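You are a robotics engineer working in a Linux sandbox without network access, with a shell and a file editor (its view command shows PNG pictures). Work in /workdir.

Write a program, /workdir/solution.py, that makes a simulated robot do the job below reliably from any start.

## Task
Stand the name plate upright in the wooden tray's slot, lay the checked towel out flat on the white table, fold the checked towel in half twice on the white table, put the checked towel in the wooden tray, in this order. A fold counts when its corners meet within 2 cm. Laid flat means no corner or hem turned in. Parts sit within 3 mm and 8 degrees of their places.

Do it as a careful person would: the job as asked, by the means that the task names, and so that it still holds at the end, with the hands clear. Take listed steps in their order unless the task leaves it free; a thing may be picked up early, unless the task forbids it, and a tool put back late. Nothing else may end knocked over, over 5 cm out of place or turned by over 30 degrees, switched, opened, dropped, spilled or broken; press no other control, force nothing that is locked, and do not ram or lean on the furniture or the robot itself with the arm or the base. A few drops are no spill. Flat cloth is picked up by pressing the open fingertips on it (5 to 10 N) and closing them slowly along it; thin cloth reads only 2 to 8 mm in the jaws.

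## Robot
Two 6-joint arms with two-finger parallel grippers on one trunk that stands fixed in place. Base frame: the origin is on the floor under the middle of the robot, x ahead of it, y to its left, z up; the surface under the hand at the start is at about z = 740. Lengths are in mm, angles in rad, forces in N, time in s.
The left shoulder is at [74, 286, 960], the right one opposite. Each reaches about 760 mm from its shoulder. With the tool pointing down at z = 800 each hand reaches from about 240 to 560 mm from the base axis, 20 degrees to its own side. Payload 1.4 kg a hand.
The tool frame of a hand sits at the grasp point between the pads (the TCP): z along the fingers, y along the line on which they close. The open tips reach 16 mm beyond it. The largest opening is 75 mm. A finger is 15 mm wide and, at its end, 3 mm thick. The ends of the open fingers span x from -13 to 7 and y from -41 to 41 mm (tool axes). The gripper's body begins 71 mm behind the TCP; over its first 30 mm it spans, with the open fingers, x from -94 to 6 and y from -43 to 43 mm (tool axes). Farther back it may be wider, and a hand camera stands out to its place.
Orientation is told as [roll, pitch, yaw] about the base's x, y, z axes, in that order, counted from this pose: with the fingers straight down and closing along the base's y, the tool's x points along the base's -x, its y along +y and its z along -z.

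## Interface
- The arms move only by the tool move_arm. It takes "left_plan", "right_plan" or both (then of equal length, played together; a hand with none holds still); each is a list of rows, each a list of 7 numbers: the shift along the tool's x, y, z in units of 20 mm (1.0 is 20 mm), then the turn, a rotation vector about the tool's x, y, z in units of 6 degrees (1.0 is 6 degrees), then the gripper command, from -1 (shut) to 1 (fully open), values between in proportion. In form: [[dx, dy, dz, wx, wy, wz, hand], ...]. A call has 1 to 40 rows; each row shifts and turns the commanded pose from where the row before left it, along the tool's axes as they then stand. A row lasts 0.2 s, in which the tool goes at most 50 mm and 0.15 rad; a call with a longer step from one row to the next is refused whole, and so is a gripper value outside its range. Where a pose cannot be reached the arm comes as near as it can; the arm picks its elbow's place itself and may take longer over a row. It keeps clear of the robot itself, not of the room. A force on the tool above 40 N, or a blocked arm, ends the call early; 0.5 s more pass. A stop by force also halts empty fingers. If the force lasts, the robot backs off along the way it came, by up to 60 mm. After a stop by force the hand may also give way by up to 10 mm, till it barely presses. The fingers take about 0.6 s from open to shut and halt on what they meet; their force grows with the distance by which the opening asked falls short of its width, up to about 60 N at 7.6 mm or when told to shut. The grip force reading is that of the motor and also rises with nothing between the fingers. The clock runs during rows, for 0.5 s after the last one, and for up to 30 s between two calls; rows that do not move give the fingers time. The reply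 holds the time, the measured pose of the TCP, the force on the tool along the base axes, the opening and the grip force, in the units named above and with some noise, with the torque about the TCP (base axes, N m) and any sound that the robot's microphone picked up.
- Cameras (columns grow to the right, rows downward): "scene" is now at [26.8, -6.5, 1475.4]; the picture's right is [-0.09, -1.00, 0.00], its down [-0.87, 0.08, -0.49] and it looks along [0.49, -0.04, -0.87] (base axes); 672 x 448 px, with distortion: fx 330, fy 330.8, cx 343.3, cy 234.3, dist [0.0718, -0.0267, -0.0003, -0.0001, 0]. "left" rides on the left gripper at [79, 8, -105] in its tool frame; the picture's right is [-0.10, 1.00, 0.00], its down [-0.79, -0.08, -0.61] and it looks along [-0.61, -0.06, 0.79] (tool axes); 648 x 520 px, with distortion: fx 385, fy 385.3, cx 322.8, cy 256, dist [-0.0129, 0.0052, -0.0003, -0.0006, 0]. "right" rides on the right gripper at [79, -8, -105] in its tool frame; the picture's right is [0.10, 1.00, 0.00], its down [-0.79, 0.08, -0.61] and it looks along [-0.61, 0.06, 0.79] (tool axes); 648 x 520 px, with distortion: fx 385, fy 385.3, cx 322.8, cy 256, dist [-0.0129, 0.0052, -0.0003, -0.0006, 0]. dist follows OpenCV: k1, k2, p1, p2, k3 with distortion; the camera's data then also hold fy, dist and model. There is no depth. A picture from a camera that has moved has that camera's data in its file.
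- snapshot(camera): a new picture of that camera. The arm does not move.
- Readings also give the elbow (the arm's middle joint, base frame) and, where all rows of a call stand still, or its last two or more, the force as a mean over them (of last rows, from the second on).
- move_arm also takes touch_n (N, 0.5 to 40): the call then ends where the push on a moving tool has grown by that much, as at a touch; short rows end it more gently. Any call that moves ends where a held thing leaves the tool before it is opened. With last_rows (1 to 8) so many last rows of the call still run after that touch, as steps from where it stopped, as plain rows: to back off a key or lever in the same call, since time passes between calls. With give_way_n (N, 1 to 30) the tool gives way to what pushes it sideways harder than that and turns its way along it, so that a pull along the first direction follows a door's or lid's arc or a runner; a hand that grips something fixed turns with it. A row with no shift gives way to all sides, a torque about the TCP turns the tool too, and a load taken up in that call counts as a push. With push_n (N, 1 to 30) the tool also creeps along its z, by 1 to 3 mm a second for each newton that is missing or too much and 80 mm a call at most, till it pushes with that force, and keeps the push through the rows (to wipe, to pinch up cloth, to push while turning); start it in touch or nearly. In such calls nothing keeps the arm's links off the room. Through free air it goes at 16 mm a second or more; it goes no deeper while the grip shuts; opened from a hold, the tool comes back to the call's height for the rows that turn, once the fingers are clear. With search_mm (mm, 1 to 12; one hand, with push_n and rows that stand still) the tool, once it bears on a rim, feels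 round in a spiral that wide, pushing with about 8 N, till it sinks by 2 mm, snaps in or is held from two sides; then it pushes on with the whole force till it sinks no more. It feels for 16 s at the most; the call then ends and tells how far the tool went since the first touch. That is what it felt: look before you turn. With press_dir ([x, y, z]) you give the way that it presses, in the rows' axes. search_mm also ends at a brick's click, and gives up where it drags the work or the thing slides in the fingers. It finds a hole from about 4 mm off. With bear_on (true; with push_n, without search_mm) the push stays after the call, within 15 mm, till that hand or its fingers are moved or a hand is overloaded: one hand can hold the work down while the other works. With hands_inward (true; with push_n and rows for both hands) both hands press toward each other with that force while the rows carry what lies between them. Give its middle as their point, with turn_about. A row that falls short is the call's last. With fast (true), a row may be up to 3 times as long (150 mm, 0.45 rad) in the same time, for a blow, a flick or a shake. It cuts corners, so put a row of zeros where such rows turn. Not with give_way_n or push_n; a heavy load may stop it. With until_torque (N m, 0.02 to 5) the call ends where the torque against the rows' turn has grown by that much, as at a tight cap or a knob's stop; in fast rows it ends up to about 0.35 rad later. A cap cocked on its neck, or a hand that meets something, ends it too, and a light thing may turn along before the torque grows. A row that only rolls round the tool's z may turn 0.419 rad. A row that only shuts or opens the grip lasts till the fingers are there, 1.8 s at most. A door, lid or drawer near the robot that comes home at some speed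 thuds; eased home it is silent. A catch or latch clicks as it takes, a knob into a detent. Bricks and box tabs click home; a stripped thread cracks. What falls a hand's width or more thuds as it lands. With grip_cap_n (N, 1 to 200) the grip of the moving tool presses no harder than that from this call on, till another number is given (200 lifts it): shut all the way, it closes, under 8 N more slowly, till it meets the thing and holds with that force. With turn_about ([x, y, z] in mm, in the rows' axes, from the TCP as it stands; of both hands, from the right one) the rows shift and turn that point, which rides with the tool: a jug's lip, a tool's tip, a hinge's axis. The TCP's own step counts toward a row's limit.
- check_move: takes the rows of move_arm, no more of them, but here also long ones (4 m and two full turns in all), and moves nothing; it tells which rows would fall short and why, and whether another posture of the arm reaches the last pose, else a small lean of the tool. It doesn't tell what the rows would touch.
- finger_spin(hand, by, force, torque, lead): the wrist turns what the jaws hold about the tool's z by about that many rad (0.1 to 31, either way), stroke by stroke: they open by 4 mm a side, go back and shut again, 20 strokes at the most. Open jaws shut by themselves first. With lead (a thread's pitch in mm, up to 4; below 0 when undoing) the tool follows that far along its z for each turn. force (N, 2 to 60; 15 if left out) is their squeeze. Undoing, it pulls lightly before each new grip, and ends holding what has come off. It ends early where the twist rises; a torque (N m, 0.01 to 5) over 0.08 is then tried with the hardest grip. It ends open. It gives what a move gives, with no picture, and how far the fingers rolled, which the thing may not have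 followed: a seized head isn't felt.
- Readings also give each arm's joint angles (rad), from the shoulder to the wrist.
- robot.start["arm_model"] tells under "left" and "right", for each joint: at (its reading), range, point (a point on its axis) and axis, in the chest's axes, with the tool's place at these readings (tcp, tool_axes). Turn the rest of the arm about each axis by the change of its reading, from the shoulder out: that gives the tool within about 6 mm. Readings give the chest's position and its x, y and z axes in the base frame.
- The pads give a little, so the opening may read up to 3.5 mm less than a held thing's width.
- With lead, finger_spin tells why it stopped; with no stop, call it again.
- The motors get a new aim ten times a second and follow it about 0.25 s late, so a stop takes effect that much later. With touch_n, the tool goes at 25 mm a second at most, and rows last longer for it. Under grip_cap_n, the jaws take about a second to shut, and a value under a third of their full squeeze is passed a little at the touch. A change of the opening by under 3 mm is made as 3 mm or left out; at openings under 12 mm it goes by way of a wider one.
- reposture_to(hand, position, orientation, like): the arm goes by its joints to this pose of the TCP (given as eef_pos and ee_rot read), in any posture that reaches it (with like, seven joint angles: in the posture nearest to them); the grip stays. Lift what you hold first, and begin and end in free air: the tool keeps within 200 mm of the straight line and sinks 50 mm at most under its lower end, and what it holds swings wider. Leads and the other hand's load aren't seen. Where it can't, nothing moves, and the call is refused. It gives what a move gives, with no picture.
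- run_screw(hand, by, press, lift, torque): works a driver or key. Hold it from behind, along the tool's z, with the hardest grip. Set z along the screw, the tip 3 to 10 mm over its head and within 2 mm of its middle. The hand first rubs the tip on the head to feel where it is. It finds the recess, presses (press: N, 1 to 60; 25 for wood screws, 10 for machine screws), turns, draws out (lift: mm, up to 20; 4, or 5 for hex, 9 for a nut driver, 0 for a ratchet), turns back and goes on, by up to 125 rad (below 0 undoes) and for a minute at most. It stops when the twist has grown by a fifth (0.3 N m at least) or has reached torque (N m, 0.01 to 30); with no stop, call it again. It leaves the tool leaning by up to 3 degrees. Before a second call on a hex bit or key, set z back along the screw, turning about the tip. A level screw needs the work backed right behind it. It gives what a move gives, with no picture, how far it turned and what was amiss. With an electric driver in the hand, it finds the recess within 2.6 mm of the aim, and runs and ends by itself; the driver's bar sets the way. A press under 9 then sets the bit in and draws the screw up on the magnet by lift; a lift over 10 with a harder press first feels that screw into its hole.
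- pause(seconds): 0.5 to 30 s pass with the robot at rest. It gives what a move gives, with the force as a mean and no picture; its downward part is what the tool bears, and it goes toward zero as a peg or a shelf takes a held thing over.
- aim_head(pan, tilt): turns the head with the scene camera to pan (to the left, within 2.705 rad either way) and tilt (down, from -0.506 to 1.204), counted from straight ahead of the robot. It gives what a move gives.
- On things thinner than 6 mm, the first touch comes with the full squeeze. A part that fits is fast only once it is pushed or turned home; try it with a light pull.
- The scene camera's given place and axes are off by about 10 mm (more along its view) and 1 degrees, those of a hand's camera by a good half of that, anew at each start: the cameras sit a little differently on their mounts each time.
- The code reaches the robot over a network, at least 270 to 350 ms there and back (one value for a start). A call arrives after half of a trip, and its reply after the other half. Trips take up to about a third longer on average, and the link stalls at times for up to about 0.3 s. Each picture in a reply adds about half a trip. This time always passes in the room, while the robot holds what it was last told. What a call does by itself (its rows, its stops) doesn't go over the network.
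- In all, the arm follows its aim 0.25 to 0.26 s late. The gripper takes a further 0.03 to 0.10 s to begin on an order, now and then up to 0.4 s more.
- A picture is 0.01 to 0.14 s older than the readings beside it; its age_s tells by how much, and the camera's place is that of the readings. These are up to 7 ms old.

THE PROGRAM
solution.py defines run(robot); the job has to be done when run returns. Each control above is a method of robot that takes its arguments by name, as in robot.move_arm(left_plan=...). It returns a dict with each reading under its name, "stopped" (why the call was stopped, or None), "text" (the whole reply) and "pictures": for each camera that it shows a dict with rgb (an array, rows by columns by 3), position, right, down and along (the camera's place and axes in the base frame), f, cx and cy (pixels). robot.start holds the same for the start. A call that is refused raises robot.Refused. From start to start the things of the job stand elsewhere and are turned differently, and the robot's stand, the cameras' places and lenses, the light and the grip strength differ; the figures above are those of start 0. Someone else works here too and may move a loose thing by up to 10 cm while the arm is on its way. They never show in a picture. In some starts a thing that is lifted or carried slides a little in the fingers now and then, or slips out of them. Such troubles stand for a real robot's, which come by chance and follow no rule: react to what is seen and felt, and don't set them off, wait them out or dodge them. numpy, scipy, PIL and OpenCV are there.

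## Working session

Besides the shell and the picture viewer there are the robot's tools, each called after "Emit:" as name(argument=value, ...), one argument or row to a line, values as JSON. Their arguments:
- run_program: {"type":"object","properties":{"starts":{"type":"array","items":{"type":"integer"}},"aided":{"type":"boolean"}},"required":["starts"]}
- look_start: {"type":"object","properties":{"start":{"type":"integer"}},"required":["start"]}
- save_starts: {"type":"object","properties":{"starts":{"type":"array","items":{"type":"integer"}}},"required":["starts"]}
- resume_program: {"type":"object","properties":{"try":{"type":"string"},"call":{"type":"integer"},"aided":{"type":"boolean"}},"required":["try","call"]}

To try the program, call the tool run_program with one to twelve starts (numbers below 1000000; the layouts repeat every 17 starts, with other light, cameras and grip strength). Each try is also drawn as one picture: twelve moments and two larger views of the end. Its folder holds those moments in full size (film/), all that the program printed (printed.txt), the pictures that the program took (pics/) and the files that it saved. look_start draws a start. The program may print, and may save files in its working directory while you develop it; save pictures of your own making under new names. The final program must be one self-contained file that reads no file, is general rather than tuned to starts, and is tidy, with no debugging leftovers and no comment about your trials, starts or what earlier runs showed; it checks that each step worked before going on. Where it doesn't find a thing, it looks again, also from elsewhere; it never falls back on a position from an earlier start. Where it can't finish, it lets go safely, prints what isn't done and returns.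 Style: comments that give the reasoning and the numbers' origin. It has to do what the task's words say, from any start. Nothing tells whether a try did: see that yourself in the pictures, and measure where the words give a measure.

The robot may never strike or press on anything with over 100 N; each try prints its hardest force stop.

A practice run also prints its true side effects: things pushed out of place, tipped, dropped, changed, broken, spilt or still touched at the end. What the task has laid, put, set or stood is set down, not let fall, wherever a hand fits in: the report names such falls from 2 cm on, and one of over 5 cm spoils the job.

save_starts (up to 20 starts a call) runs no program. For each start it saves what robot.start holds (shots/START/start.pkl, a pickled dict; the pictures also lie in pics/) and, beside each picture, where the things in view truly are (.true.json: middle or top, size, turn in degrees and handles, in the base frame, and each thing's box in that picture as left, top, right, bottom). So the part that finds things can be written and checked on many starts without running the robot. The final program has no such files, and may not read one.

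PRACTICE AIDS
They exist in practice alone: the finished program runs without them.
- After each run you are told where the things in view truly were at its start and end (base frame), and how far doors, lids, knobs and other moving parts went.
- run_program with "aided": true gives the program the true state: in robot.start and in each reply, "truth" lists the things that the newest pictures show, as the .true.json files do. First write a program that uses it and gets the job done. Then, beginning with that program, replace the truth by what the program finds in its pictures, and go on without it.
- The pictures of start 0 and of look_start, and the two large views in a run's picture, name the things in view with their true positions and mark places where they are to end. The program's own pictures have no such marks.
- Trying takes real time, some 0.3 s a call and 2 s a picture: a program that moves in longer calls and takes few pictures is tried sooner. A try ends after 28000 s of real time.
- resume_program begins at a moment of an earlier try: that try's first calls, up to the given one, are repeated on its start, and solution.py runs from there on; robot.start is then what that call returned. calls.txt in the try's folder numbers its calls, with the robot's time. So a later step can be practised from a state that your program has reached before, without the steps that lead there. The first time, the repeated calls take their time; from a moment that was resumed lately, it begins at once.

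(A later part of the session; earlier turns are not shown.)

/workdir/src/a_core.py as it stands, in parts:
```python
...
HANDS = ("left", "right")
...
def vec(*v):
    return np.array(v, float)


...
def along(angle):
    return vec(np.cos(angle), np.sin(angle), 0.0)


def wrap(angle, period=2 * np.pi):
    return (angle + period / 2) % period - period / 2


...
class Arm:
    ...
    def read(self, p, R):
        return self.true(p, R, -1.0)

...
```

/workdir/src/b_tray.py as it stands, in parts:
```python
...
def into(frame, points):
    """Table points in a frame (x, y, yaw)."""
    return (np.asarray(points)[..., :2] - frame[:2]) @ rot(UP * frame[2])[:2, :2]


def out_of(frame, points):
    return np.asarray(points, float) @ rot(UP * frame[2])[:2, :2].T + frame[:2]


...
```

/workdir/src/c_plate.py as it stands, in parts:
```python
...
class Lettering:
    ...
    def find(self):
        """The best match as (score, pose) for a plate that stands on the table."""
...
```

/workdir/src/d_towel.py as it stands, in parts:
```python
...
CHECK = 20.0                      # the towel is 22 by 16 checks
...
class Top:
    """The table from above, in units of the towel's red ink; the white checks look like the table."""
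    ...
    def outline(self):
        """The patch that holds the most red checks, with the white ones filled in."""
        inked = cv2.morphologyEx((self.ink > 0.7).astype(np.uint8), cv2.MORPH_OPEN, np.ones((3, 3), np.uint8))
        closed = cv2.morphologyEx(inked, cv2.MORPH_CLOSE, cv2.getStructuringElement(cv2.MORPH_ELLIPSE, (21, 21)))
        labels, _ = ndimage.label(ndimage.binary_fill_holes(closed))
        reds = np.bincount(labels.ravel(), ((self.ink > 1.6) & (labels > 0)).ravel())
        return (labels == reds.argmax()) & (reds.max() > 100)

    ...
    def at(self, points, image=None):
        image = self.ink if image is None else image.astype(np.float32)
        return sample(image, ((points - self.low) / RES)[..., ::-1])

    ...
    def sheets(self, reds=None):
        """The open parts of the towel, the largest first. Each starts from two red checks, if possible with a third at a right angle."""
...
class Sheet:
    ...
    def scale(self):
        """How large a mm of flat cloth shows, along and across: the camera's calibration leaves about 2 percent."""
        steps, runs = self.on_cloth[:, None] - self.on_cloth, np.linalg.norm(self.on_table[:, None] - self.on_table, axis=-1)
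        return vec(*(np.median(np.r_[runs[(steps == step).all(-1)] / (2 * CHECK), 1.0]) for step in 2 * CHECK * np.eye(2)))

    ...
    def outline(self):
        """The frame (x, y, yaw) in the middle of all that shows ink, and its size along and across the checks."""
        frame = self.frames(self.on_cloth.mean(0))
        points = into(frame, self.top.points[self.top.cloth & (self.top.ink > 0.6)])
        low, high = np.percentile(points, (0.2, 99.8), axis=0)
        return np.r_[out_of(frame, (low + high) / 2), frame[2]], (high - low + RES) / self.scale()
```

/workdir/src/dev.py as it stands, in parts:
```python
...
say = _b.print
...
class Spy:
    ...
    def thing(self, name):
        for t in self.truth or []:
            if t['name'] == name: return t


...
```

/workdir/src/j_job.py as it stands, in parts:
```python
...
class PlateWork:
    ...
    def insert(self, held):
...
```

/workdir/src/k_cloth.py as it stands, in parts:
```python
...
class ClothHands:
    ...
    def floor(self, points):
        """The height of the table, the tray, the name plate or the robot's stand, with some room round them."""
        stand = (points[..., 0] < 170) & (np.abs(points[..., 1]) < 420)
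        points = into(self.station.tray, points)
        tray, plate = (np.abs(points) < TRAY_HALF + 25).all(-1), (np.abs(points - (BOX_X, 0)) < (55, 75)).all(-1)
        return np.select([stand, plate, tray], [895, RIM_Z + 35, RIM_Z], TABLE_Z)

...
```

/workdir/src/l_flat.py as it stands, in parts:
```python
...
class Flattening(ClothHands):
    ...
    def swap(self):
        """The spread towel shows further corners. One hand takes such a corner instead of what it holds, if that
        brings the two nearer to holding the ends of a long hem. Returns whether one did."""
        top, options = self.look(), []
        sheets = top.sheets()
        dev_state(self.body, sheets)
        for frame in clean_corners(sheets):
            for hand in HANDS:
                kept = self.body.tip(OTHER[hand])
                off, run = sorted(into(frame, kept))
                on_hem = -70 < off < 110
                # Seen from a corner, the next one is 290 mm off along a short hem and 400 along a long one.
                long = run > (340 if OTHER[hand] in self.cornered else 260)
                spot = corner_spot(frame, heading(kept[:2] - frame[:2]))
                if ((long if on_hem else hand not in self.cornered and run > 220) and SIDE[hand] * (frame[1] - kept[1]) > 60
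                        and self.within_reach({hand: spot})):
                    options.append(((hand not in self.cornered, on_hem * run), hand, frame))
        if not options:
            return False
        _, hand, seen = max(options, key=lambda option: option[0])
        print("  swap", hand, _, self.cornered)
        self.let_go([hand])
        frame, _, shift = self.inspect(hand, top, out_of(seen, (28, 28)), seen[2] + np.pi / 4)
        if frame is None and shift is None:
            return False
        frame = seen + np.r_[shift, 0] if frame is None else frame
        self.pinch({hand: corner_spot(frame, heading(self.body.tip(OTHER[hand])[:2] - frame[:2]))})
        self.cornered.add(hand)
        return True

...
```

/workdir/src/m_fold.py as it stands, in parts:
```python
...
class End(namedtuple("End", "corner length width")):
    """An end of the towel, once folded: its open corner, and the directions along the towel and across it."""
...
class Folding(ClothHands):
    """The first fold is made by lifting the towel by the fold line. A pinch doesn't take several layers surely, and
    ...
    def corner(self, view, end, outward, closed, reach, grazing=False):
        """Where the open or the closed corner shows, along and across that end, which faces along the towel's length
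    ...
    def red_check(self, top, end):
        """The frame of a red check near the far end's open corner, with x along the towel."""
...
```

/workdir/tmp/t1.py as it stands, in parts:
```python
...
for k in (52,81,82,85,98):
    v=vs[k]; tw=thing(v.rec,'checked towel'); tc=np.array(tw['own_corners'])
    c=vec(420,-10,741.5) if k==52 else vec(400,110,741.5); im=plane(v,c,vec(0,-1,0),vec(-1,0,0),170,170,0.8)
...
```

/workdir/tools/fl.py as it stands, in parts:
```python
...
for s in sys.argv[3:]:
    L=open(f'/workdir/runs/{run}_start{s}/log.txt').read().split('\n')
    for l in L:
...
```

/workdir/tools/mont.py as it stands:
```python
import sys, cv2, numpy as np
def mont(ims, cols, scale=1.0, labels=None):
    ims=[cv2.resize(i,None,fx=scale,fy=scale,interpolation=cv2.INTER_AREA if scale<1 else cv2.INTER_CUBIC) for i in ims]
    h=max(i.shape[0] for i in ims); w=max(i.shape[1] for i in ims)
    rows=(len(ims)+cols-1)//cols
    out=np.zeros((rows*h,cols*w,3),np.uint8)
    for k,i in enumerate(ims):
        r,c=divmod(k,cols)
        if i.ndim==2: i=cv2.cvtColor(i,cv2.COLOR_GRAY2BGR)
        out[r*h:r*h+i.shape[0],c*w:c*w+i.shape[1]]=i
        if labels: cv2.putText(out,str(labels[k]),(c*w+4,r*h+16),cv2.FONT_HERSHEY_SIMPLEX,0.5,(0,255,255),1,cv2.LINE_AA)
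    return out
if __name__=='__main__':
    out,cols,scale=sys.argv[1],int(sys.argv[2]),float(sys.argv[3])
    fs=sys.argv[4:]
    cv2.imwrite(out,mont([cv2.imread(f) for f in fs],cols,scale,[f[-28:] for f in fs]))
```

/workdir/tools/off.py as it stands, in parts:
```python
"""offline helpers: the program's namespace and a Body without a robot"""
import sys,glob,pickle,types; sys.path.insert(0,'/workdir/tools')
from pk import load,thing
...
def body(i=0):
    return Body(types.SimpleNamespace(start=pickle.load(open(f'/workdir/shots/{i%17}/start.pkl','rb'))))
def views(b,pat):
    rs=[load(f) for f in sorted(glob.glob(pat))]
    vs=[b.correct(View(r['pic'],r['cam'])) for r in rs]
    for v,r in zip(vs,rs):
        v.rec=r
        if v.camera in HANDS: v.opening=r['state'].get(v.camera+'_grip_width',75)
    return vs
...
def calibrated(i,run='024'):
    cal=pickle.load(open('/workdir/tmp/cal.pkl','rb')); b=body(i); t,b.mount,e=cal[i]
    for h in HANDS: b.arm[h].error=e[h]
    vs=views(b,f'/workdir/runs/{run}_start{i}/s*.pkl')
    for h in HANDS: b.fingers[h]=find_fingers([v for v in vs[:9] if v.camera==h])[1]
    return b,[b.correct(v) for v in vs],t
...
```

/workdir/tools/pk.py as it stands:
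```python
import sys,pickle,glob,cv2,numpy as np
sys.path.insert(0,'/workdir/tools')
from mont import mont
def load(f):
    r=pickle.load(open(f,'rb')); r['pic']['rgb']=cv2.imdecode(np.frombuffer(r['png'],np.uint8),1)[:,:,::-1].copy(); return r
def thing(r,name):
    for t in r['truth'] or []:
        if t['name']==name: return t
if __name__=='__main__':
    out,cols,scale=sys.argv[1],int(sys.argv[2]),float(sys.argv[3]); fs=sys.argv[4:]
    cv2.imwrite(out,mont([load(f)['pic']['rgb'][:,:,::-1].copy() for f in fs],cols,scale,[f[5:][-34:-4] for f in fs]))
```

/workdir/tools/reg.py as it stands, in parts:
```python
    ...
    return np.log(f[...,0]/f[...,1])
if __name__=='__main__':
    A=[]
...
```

View /tmp/a.png

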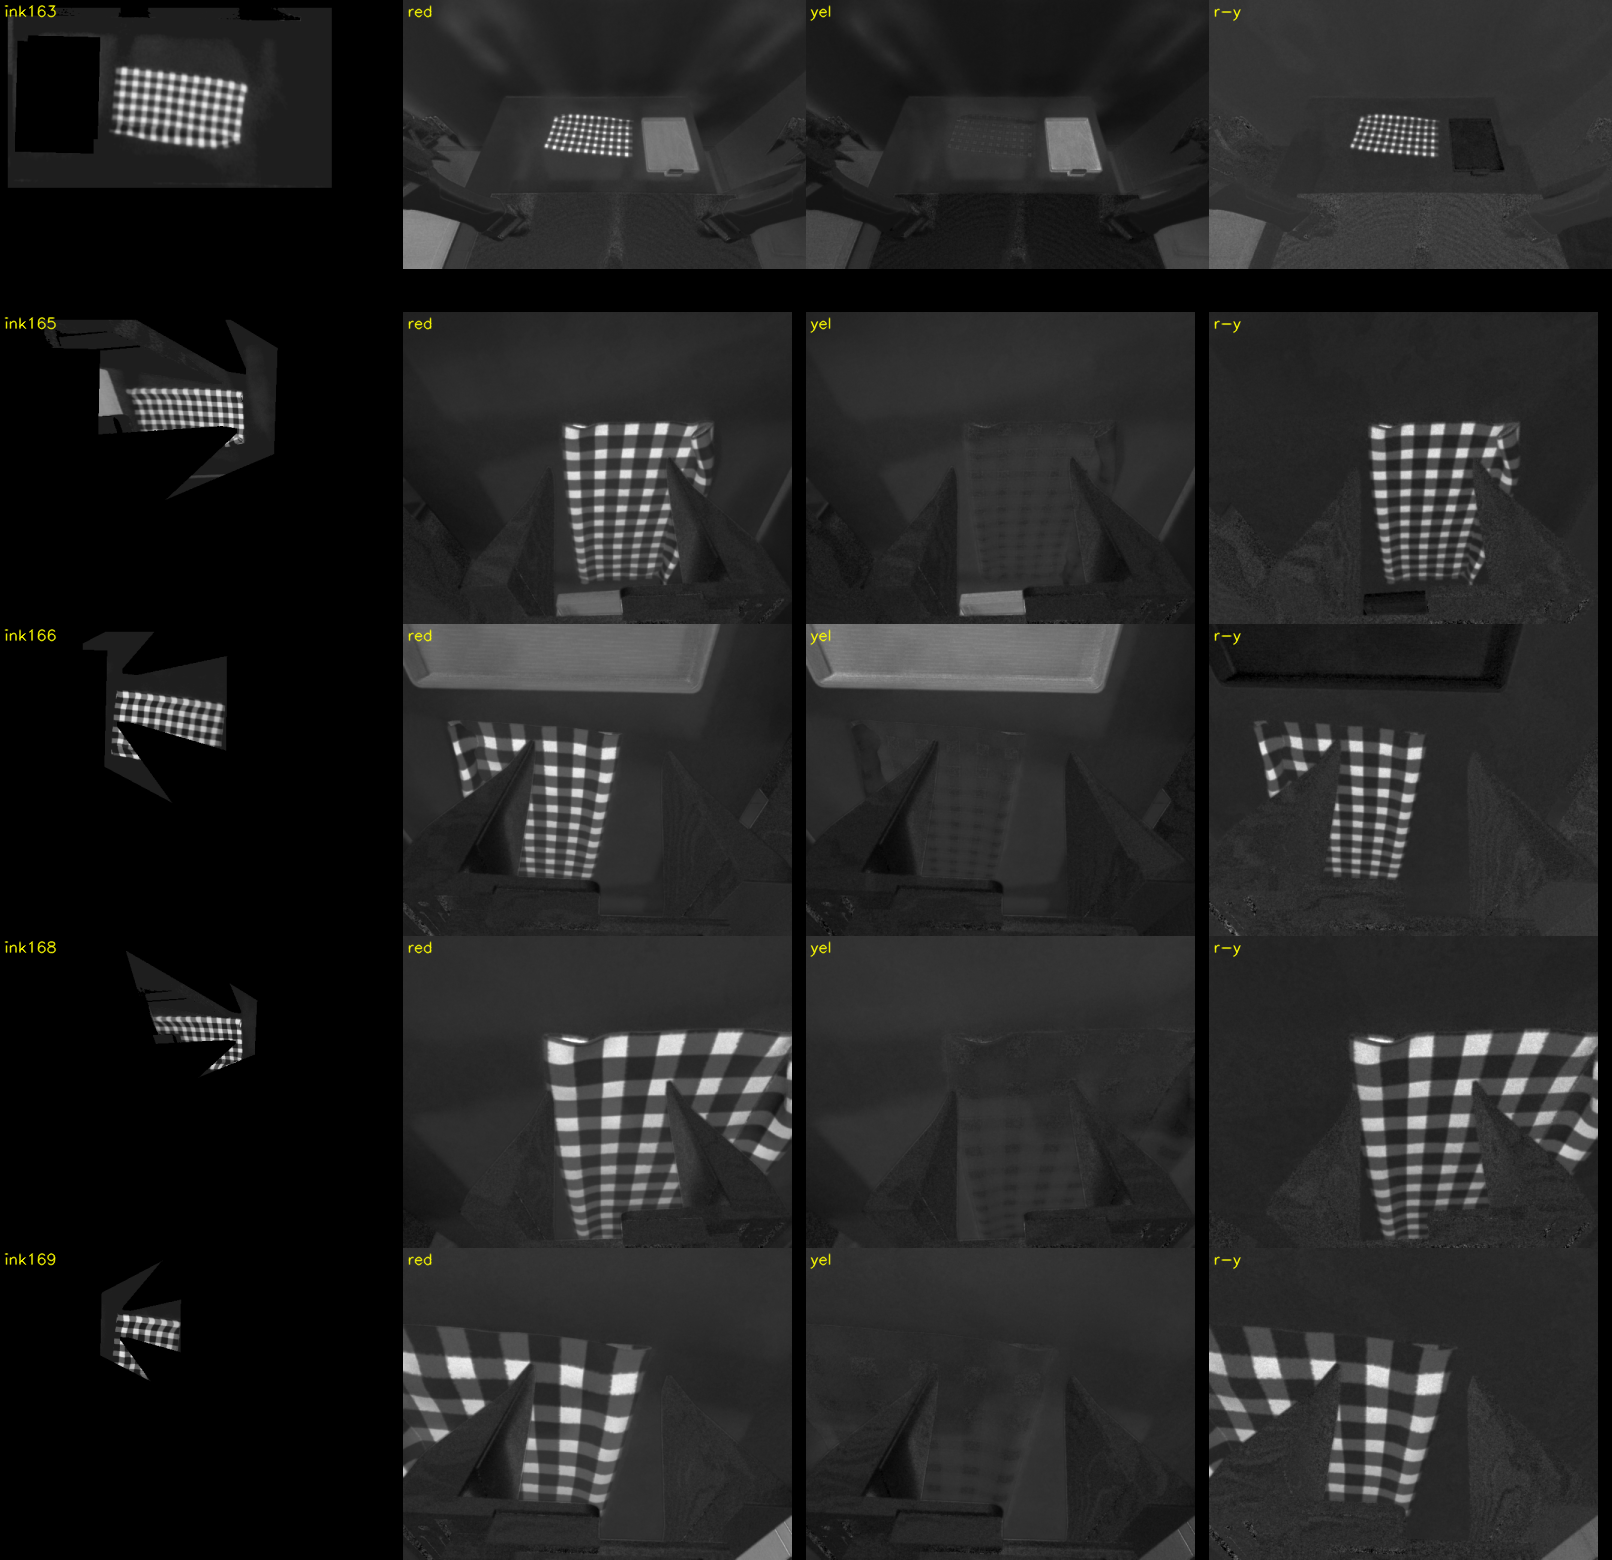

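```bash
cd /workdir; cat > /tmp/m1.py <<'E'
import sys,re; sys.path.insert(0,'/workdir/tools')
from off import *
import builtins; say=builtins.print
def one(run,i,n):
    b=body(i); d=f'/workdir/runs/{run}_start{i}'; t,b.mount,e,table=pickle.load(open(d+'/cal.pkl','rb'))
    for h in HANDS: b.arm[h].error=e[h]
    v=views(b,d+'/s%03d_*.pkl'%n)[0]
    return Top(v,table,t),v
if __name__=='__main__':
  for d in sorted(glob.glob('/workdir/runs/15[01]_start*')):
    run,i=re.findall(r'(\d+)_start(\d+)',d)[0]; L=[l for l in open(d+'/log.txt') if 'packet1' in l]
    for l in L[:1]+L[2:3]:
        n=int(l.split()[0][1:])
        while not glob.glob(d+'/s%03d_scene.pkl'%n): n-=1
        T,v=one(run,int(i),n); S=T.sheets(); s=S[0]
        fr,size=s.outline()
        if size[0]<size[1]: fr[2]+=np.pi/2
        fr[2]=np.pi/2+wrap(fr[2]-np.pi/2,np.pi)
        P=into(fr,s.on_table); C=s.on_cloth; ax=int(np.ptp(C[:,1])>np.ptp(C[:,0]))
        rows=sorted(set(C[:,1-ax]),key=lambda r:-P[C[:,1-ax]==r][:,1].mean())
        out=[]
        for r in rows:
            m=C[:,1-ax]==r; out.append('%d:%d(%d,%d)'%(m.sum(),np.ptp(C[m,ax])*s.scale()[ax]-np.ptp(P[m,0]),P[m,0].min(),P[m,0].max()))
        say(run,i,n,[len(x.members) for x in S[:3]],size.round(),' '.join(out),l[l.find('gaps'):].strip()[:14])
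E
python /tmp/m1.py
```

```text
150 34 180 [44] [435. 164.] 11:0(-191,205) 11:1(-191,204) 11:1(-192,204) 11:-3(-194,207) gaps [10, 6, 4
150 34 196 [44] [432. 165.] 11:-1(-193,205) 11:1(-193,203) 11:1(-193,203) 11:0(-193,204) gaps [10, 6, 4
150 36 178 [44] [436. 163.] 11:0(-192,207) 11:2(-192,205) 11:1(-192,205) 11:-2(-194,207) gaps [6, 8, 42
150 36 194 [44] [434. 164.] 11:-1(-193,207) 11:1(-192,204) 11:1(-192,204) 11:0(-193,205) gaps [5, 8, 42
150 37 173 [44] [438. 166.] 11:0(-189,204) 11:1(-189,203) 11:1(-190,203) 11:0(-191,204) gaps [5, 7, 42
150 37 189 [44] [436. 165.] 11:0(-190,205) 11:1(-190,203) 11:1(-190,203) 11:0(-190,204) gaps [3, 7, 42
150 38 183 [44] [436. 167.] 11:-1(-191,203) 11:1(-189,201) 11:3(-188,200) 11:4(-184,203) gaps [7, 5, 43
150 38 199 [44] [437. 165.] 11:-1(-189,203) 11:2(-187,201) 11:3(-185,201) 11:5(-182,203) gaps [3, 6, 43
150 41 203 [44] [436. 166.] 11:0(-191,206) 11:0(-191,203) 11:0(-191,203) 11:-1(-192,205) gaps [14, 8, 4
150 41 219 [44] [436. 167.] 11:0(-190,208) 11:1(-191,205) 11:1(-191,205) 11:0(-192,206) gaps [14, 7, 4
150 42 181 [44] [436. 164.] 11:0(-191,208) 11:1(-191,206) 11:2(-191,206) 11:0(-192,206) gaps [5, 6, 43
150 42 196 [44] [435. 165.] 11:0(-192,207) 11:1(-192,205) 11:0(-192,205) 11:0(-193,206) gaps [5, 7, 43
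150 43 178 [44] [435. 165.] 11:0(-191,206) 11:1(-191,204) 11:1(-191,204) 11:-1(-193,205) gaps [8, 8, 42
150 43 194 [44] [436. 167.] 11:-1(-191,207) 11:1(-190,205) 11:0(-191,204) 11:0(-192,205) gaps [8, 8, 43
150 45 194 [44] [429. 163.] 11:0(-193,201) 11:1(-193,200) 11:1(-193,199) 11:-2(-195,202) gaps [11, 5, 4
150 45 210 [44] [434. 164.] 11:-1(-191,205) 11:0(-191,203) 11:0(-191,202) 11:-1(-192,203) gaps [10, 4, 4
150 47 185 [44] [436. 165.] 11:-1(-191,204) 11:1(-190,201) 11:2(-189,201) 11:-1(-190,204) gaps [8, 7, 43
150 47 201 [44] [434. 166.] 11:-1(-189,204) 11:1(-189,201) 11:3(-188,200) 11:2(-188,201) gaps [7, 6, 43
150 50 175 [44] [437. 166.] 11:0(-187,202) 11:1(-187,201) 11:0(-187,201) 11:-2(-189,203) gaps [9, 7, 43
150 50 191 [44] [434. 166.] 11:-1(-188,202) 11:0(-188,201) 11:1(-188,200) 11:0(-188,201) gaps [8, 7, 43
150 56 190 [44] [436. 166.] 11:-1(-191,206) 11:1(-191,204) 11:1(-190,204) 11:-1(-192,206) gaps [6, 7, 43
150 56 206 [44] [433. 164.] 11:-1(-192,205) 11:1(-192,203) 11:1(-191,204) 11:0(-191,205) gaps [5, 7, 43
151 69 180 [44] [437. 164.] 11:0(-187,201) 11:1(-187,199) 11:1(-187,200) 11:-2(-188,203) gaps [3, 5, 43
151 69 195 [44] [436. 165.] 11:0(-187,200) 11:1(-187,198) 11:0(-187,198) 11:-3(-188,202) gaps [2, 6, 43
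151 70 177 [44] [435. 161.] 11:-1(-191,204) 11:1(-190,203) 11:0(-191,203) 11:-1(-192,204) gaps [3, 5, 43
151 70 192 [44] [432. 162.] 11:0(-192,204) 11:2(-190,202) 11:2(-191,202) 11:1(-191,203) gaps [3, 5, 43
151 72 215 [44] [437. 166.] 11:0(-187,204) 11:1(-187,202) 11:1(-187,202) 11:0(-188,202) gaps [14, 4, 4
151 72 231 [44] [437. 167.] 11:0(-187,205) 11:1(-187,203) 11:1(-187,203) 11:0(-188,204) gaps [13, 5, 4
151 74 178 [44] [437. 165.] 11:-1(-190,205) 11:0(-189,204) 11:0(-190,205) 11:-1(-191,206) gaps [9, 7, 43
151 74 194 [44] [435. 167.] 11:0(-189,204) 11:1(-189,203) 11:0(-190,203) 11:-1(-190,205) gaps [9, 7, 42
151 75 221 [44] [436. 165.] 11:2(-189,204) 11:2(-189,204) 11:2(-189,204) 11:0(-190,206) gaps [21, 5, 4
151 75 237 [44] [437. 165.] 11:0(-189,205) 11:1(-189,204) 11:1(-189,204) 11:0(-190,206) gaps [21, 5, 4
151 76 180 [44] [436. 164.] 11:0(-191,205) 11:0(-191,204) 11:0(-192,204) 11:-3(-192,207) gaps [9, 8, 42
151 76 196 [44] [436. 165.] 11:0(-189,204) 11:0(-189,202) 11:0(-190,202) 11:0(-191,203) gaps [8, 8, 42
151 79 189 [44] [433. 165.] 11:0(-192,202) 11:1(-191,201) 11:3(-190,200) 11:-1(-192,203) gaps [11, 7, 4
151 79 205 [44] [436. 164.] 11:-1(-191,204) 11:1(-190,202) 11:2(-190,201) 11:-1(-191,204) gaps [10, 6, 4
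151 81 258 [29, 15] [431. 171.] 8:0(-88,186) 7:2(-47,186) 7:1(-49,184) 7:0(-50,185) gaps [11, 36, 
151 81 274 [30, 12, 3] [433. 175.] 7:1(-45,188) 7:1(-45,188) 7:1(-47,186) 9:3(-123,187) gaps [11, 36, 
151 82 174 [44] [437. 164.] 11:-1(-191,205) 11:0(-190,204) 11:0(-190,204) 11:-1(-191,205) gaps [2, 5, 43
151 82 190 [44] [436. 162.] 11:-1(-191,206) 11:0(-190,205) 11:1(-190,205) 11:0(-190,206) gaps [2, 4, 43
151 83 174 [44] [436. 165.] 11:0(-190,205) 11:1(-190,203) 11:1(-191,203) 11:-3(-193,206) gaps [8, 6, 43
151 83 189 [44] [436. 164.] 11:-1(-190,206) 11:1(-190,203) 11:1(-191,203) 11:-1(-191,205) gaps [8, 6, 43
151 94 244 [44] [434. 167.] 11:0(-190,203) 11:1(-190,202) 11:0(-191,202) 11:-4(-192,205) gaps [11, 9, 4
151 94 260 [44] [435. 165.] 11:0(-190,204) 11:2(-190,202) 11:1(-191,202) 11:-2(-191,205) gaps [11, 8, 4
```

```bash
cd /workdir; cat > /tmp/m2.py <<'E'
import sys,re; sys.path.insert(0,'/tmp'); sys.path.insert(0,'/workdir/tools')
from m1 import *
R=[]
for d in sorted(glob.glob('/workdir/runs/15[01]_start*')):
    run,i=re.findall(r'(\d+)_start(\d+)',d)[0]; L=open(d+'/log.txt').read().split('\n')
    k=[j for j,l in enumerate(L) if ' before ' in l]
    if not k or i in('41','81'): continue
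    l=L[k[0]]; n=int(l.split()[0][1:])
    m=n-1
    while not glob.glob(d+'/s%03d_scene.pkl'%m): m-=1
    T0,v0=one(run,int(i),m); T1,v1=one(run,int(i),n)
    g=re.findall(r'FOLD \[ *([-\d.]+) +([-\d.]+) *\] ([-\d.]+)',l)[0]; h=np.radians(float(g[2]))
    f=Folding.__new__(Folding); f.side=-1
    end=End(vec(float(g[0]),float(g[1]),0),along(h),along(h-np.pi/2))
    tr=lambda v:np.array(thing(v.rec,'checked towel')['own_corners']) if 0 else np.array([t for t in v.rec['truth'] if t['name']=='checked towel'][0]['own_corners'])
    c0,c1=tr(v0),tr(v1)
    check=f.red_check(T0,end); seen=into(check,end.at(*f.corner(T0,end,1,False,50),0)); offset=(np.floor(seen/CHECK)+.5)*CHECK
    fr=np.r_[out_of(check,offset),check[2]]
    true=into(fr,c1[:2].mean(0))-into(fr,c1[2:].mean(0)); moved=into(fr,c1[2:].mean(0))-into(fr,c0[2:].mean(0))
    off=[x for x in L if ' off true' in x][0]; q=np.array([[float(y) for y in x.split(',')] for x in off[off.find('true')+5:].split()[:4]]); fin=(q[:2].mean(0)-q[2:].mean(0))[:2]
    reds=into(fr,T1.reds()); res=wrap(reds+offset+CHECK,40)
    out=[]
    for a,b_ in((-200,-150),(-150,-100),(-100,-55)):
        mk=(reds[:,0]>a)&(reds[:,0]<b_)&(reds[:,1]>-110)&(reds[:,1]<0)
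        z=np.exp(1j*np.pi*res[mk]/20).mean(0); out.append(np.angle(z)*20/np.pi)
    say(run,i,'true',true,'off',fin,'moved',moved,'seen',*out, 'lower',into(fr,c0[2:].mean(0)))
    R.append(np.r_[true,fin,np.ravel(out)])
R=np.array(R); np.save('/tmp/R.npy',R)
for name,y,cols in(('along',0,(4,6,8)),('across',1,(5,7,9)),('off along',2,(4,6,8)),('off across',3,(5,7,9))):
    for c in cols:
        ok=np.isfinite(R[:,c]); p=np.polyfit(R[ok,c],R[ok,y],1); say(name,c,p.round(2).tolist(),np.std(R[ok,y]-np.polyval(p,R[ok,c])).round(1),np.std(R[ok,y]).round(1))
E
python /tmp/m2.py 2>&1 | grep -v Warn; head -5 runs/151_start69/calls.txt; ls runs/151_start69/pics | head -4
```

```text
150 34 true [-13.1 -16.1] off [-2.5  0. ] moved [ 1.  -0.2] seen [-9.3  1.1] [-8.2 -4. ] [-10.8  -9.7] lower [6.3 3.1]
150 36 true [-13.4 -20.7] off [ -1.5 -20. ] moved [ 0.9 -0.7] seen [-11.8   0.4] [-11.8  -4.5] [-14.2 -15.9] lower [0.5 1.6]
150 37 true [-12.5 -13.2] off [-8.5 -6. ] moved [ 0.8 -1.2] seen [-7.9  2.5] [-4.4 -4. ] [-9.  -9.6] lower [ 2.7 -4.5]
150 43 true [ -5.6 -18.7] off [ 2.5 -9. ] moved [ 1.1 -1.8] seen [-3.7  1.1] [-0.5 -4.8] [-6.9 -8.5] lower [3.1 0.6]
150 47 true [-9.7 -9.7] off [-1.  -2.5] moved [ 0.8 -1.2] seen [-3.8  5.1] [-3.4  0.6] [-5.1 -4.3] lower [ 5.7 -1.5]
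150 50 true [ -3.  -18.3] off [ 2.5 -6.5] moved [ 1.2 -1.3] seen [-1.3  3.5] [ 0.4 -1.6] [-4.9 -6.3] lower [ 8.4 -9.9]
150 56 true [-13.7 -10.6] off [-7. -5.] moved [ 1.3 -1.3] seen [-9.2 -6.3] [-6.5 -7.4] [-8.2 -9.7] lower [-0.5  1.2]
151 69 true [-25.   13.2] off [-7.  12.5] moved [ 5.2 -5. ] seen [-10.7 -15.7] [-13.3 -15.8] [-13.8  15.9] lower [ 2.3 -7. ]
151 70 true [-17.2  -5.9] off [-10.5  -3. ] moved [ 1.4 -0.8] seen [-7.9  3.4] [-8.1  3.4] [-9.9 -1.5] lower [ 5.1 -1.4]
151 72 true [-14.5  -9.5] off [-5.  -1.5] moved [ 1.  -0.2] seen [-1.2  2.8] [-2.6  3.3] [-5.  -1.8] lower [10.1 -7. ]
151 74 true [-8.1 -9. ] off [-1.  -1.5] moved [ 0.4 -0.6] seen [-3.3  3. ] [-3.9  2. ] [-5.7 -7.2] lower [-1.7  0.8]
151 75 true [-20.1  -9.2] off [-14.  -2.] moved [ 0.7 -1.2] seen [-15.4   8.1] [-15.3   2.1] [-16.2  -3.8] lower [-3.1  0.1]
151 76 true [-21.6   8.6] off [-7. 16.] moved [ 4.5 -5.1] seen [-17.8  16.8] [20.  14.6] [-10.9   7.9] lower [-2.1  1.9]
151 79 true [-21.5  -0.4] off [-16.    9.5] moved [ 2.3 -1.5] seen [-10.3   4.3] [-11.    3.9] [-12.5   0.7] lower [ 8.4 -2.8]
151 82 true [-12.2  -8.4] off [3.5 9.5] moved [ 0.4 -0.6] seen [-5.2  3.6] [-6.8  2. ] [-9.5 -4.8] lower [4.8 0.1]
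151 83 true [-17.3  -1.6] off [-7.5  8. ] moved [ 0.3 -1.1] seen [-7.2  5.4] [-8.8  4.7] [-9.4 -4.5] lower [ 4.6 -0.3]
151 94 true [-16.5   4.3] off [-9.5 10. ] moved [ 1.1 -1.8] seen [-5.   3.2] [-7.2  8. ] [-11.6   1.1] lower [ 3.6 -3.6]
along 4 [0.9, -7.47] 4.0 5.7
along 6 [0.14, -13.69] 5.6 5.7
along 8 [1.27, -2.23] 3.8 5.7
across 5 [-0.08, -7.18] 9.3 9.3
across 7 [0.35, -7.42] 9.0 9.3
across 9 [1.19, -3.05] 3.8 9.3
off along 4 [0.66, -0.17] 4.6 5.5
off along 6 [0.2, -4.18] 5.3 5.5
off along 8 [0.96, 4.01] 4.5 5.5
off across 5 [0.19, 0.02] 8.9 8.9
off across 7 [0.53, 0.42] 8.2 8.9
off across 9 [1.0, 4.16] 5.3 8.9
1 2.9 s move_arm
2 4.4 s aim_head
3 4.7 s snapshot
4 7.0 s aim_head
5 7.3 s snapshot
000_left.json
000_left.png
000_right.json
000_right.png
```

```bash
cd /workdir; grep -h "felt" runs/15[01]_start*/log.txt | awk '{printf "%.1f ", $2}'; echo; grep -h "   end " runs/15[01]_start*/log.txt | tr -d ']' | awk '{printf "%s ", $NF}'; echo; grep -n "^PRESS" src/*.py; grep -h -i "hardest" runs/151_start*/*.txt | head; sed -n 228,391p src/a_core.py
```

```text
-0.0 0.5 0.1 -0.7 0.3 2.1 -0.9 0.7 -1.0 -0.2 -1.0 -2.1 1.4 2.2 -0.1 
-1.6 -0.2 -0.6 5.6 -1.1 -4.1 -4. -2.2 4.8 2.9 1.9 -2.7 -0.5 1.5 0.8 -2.6 -0.1 -4.1 -3.8 0.9 1.2 -0.1 -1. -1.5 
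src/j_job.py:5:PRESS = 16.0               # the soft arm turns this overtravel into the 5 to 10 N that a pinch needs

    def rays(self, pixels):
        pixels = np.asarray(pixels, float)
        flat = cv2.undistortPoints(pixels.reshape(-1, 1, 2), self.K, self.dist).reshape(-1, 2)
        d = np.c_[flat, np.ones(len(flat))] @ self.R.T
        return (d / np.linalg.norm(d, axis=1, keepdims=True)).reshape(pixels.shape[:-1] + (3,))

    def on_level(self, pixels, z):
        d = self.rays(pixels)
        return self.p + d * ((z - self.p[2]) / np.minimum(d[..., 2], -1e-3))[..., None]


# ---------------------------------------------------------------- motion

ROW_MM, ROW_RAD = 20.0, np.radians(6.0)      # the units of a move_arm row


class Body:
    """Moves the arms to poses in the base frame. Rows are relative, so the commanded pose
    (aim) is kept here; it differs from the measured one when a hand presses on something."""

    def __init__(self, robot):
        self.robot, self.now = robot, robot.start
        chest = np.array(self.now["chest position"], float)
        self.arm = {h: Arm(robot.start["arm_model"][h], chest) for h in HANDS}
        self.grip = {h: 1.0 for h in HANDS}
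        self.told = {h: self.reading(h) for h in HANDS}
        self.mount = {camera: np.zeros(6) for camera in ("scene",) + HANDS}    # shift and turn, camera axes
        self.seat = {}                                                         # hand cameras, tool axes
        for hand in HANDS:
            view, (p, R) = View(robot.start["pictures"][hand]), self.reading(hand)
            self.seat[hand] = R.T @ (view.p - p), R.T @ view.R

    def reading(self, hand):
        R = Rotation.from_euler("xyz", self.now[hand + "_ee_rot"]).as_matrix() @ DOWN
        return np.array(self.now[hand + "_eef_pos"], float), R

    def pose(self, hand):
        return self.arm[hand].true(*self.reading(hand))

    def aim(self, hand):
        return self.arm[hand].true(*self.told[hand])

    def tip(self, hand):
        p, R = self.pose(hand)
        return p + TIP * R[:, 2]

    def width(self, hand):
        return float(self.now[hand + "_grip_width"])

    def look(self, camera):
        view = View(self.robot.snapshot(camera=camera)["pictures"][camera], camera)
        if camera in HANDS:
            view.opening = self.width(camera)
        return self.correct(view)

    def correct(self, view):
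        """Puts the view's camera where it truly is; a hand's view also gets the tool's pose."""
        p, R = view.given
        if view.camera in HANDS:
            shift, turn = self.seat[view.camera]
            view.tool = self.arm[view.camera].true(p - R @ turn.T @ shift, R @ turn.T)
            p, R = view.tool[0] + view.tool[1] @ shift, view.tool[1] @ turn
        mount = self.mount[view.camera]
        view.p, view.R = p + R @ mount[:3], R @ rot(mount[3:])
        return view

    def play(self, paths, **options):
        """paths: for each hand a list of (position, axes, grip), one for each row."""
        count = max(len(path) for path in paths.values())
        paths = {h: [(*self.arm[h].read(p, R), grip) for p, R, grip in path] for h, path in paths.items()}
        plans, last = {h: [] for h in paths}, dict(self.told)
        for k in range(count):
            ends = {h: path[min(k, len(path) - 1)] for h, path in paths.items()}
            parts = max(max(norm(p - last[h][0]) / 49, norm(rotvec(last[h][1].T @ R)) / 0.148)
                        for h, (p, R, _) in ends.items())       # a row goes 50 mm and 0.15 rad at the most
            parts /= 3 if options.get("fast") else 1
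            for hand, (*end, grip) in ends.items():
                for p, R in self.route(hand, last[hand], end, int(parts) + 1, False):
                    p0, R0 = last[hand]
                    row = np.r_[R0.T @ (p - p0) / ROW_MM, rotvec(R0.T @ R) / ROW_RAD, np.clip(grip, -1, 1)]
                    plans[hand].append([float(x) for x in row])
                    last[hand] = p, R
        for first in range(0, max(map(len, plans.values())), 40):
            part = {hand + "_plan": rows[first:first + 40] for hand, rows in plans.items()}
            self.now = self.robot.move_arm(**part, **options)
            for hand in plans:
                self.grip[hand] = part[hand + "_plan"][-1][6]
            if self.now["stopped"]:
                break
        stopped = self.now["stopped"]
        for hand, path in paths.items():
            p, R = self.reading(hand)
            astray = norm(p - path[-1][0]) > 50 or norm(rotvec(R.T @ path[-1][1])) > 0.12
            self.told[hand] = (p, R) if self.now["stopped"] or astray else path[-1][:2]
            stopped = stopped or (astray and "fell short")
        return stopped

    def settle(self, hands):
        """For hands in free air. A row that falls a little short ends its call unnoticed, and all later
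        rows are off by as much; friction alone leaves 7 mm and 1.2 degrees. An absolute move sets that right."""
        for hand in hands:
            (p, R), (aim, axes) = self.reading(hand), self.told[hand]
            if norm(p - aim) > 9 or norm(rotvec(R.T @ axes)) > 0.025:
                print("  settle", hand[0], "%.0f %.1f" % (norm(p - aim), np.degrees(norm(rotvec(R.T @ axes)))))
                try:
                    self.now = self.robot.reposture_to(
                        hand=hand, position=aim.tolist(), like=list(self.now[hand + "_joint angles"]),
                        orientation=Rotation.from_matrix(axes @ DOWN).as_euler("xyz").tolist())
                except self.robot.Refused:
                    self.told[hand] = p, R

    def route(self, hand, start, goal, count, by_joints):
        """count poses from start to goal, on a straight line or evenly in the joints."""
        arm = self.arm[hand]
        steps = np.arange(1, count + 1) / count
        if by_joints:
            q0, q1 = arm.joints(*start), arm.joints(*goal)
            if q0 is not None and q1 is not None:
                return [arm.pose(q0 + s * (q1 - q0)) for s in steps]
        turn = rotvec(start[1].T @ goal[1])
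        return [(start[0] + s * (goal[0] - start[0]), start[1] @ rot(s * turn)) for s in steps]

    def move(self, goals, step=40.0, by_joints=False, grip=None, rest=0, **options):
        """goals: for each hand a pose or a list of poses, passed together, at step mm a row."""
        goals = {h: g if isinstance(g, list) else [g] for h, g in goals.items()}
        last = {h: self.aim(h) for h in goals}
        paths = {h: [] for h in goals}
        for k in range(max(len(g) for g in goals.values())):
            ends = {h: g[min(k, len(g) - 1)] for h, g in goals.items()}
            count = 1
            while True:
                legs = {h: self.route(h, last[h], ends[h], count, by_joints) for h in goals}
                over = max(max(norm(b[0] - a[0]) / step, norm(rotvec(a[1].T @ b[1])) / 0.14)
                           for h, leg in legs.items() for a, b in zip([last[h]] + leg, leg))
                if over <= 1.0:
                    break
                count = max(count + 1, int(count * over))
            for h, leg in legs.items():
                paths[h] += [(p, R, self.grip[h] if grip is None else grip) for p, R in leg]
            last = ends
        return self.play({h: path + path[-1:] * rest for h, path in paths.items()}, **options)

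    def approach(self, hand, goal, back, distances):
        """Nears goal by way of these distances along back. Friction leaves the hand a few mm off its aim,
        by a lag that changes little while no joint turns back; each step makes up for most of the lag read."""
        self.move({hand: (goal[0] + distances[0] * back, goal[1])}, step=6, rest=1)
        for before, distance in zip(distances, distances[1:]):
            (p, R), (aim, axes) = self.pose(hand), self.aim(hand)
            lag = goal[0] + before * back - p
            self.move({hand: (aim + 0.75 * lag + (distance - before) * back, goal[1] @ R.T @ axes)}, step=6, rest=1)

    def jaws(self, hands, grip, rows=4, rest=2, **options):
        """Brings the fingers to grip over that many rows while the arms stand still."""
        paths = {}
        for hand in hands:
            values = list(np.linspace(self.grip[hand], grip, rows + 1)[1:]) + [grip] * rest
            paths[hand] = [(*self.aim(hand), g) for g in values]
        return self.play(paths, **options)


def opening(mm):
    """The gripper command for that opening."""
    return 2.0 * mm / OPEN_MM - 1.0
```

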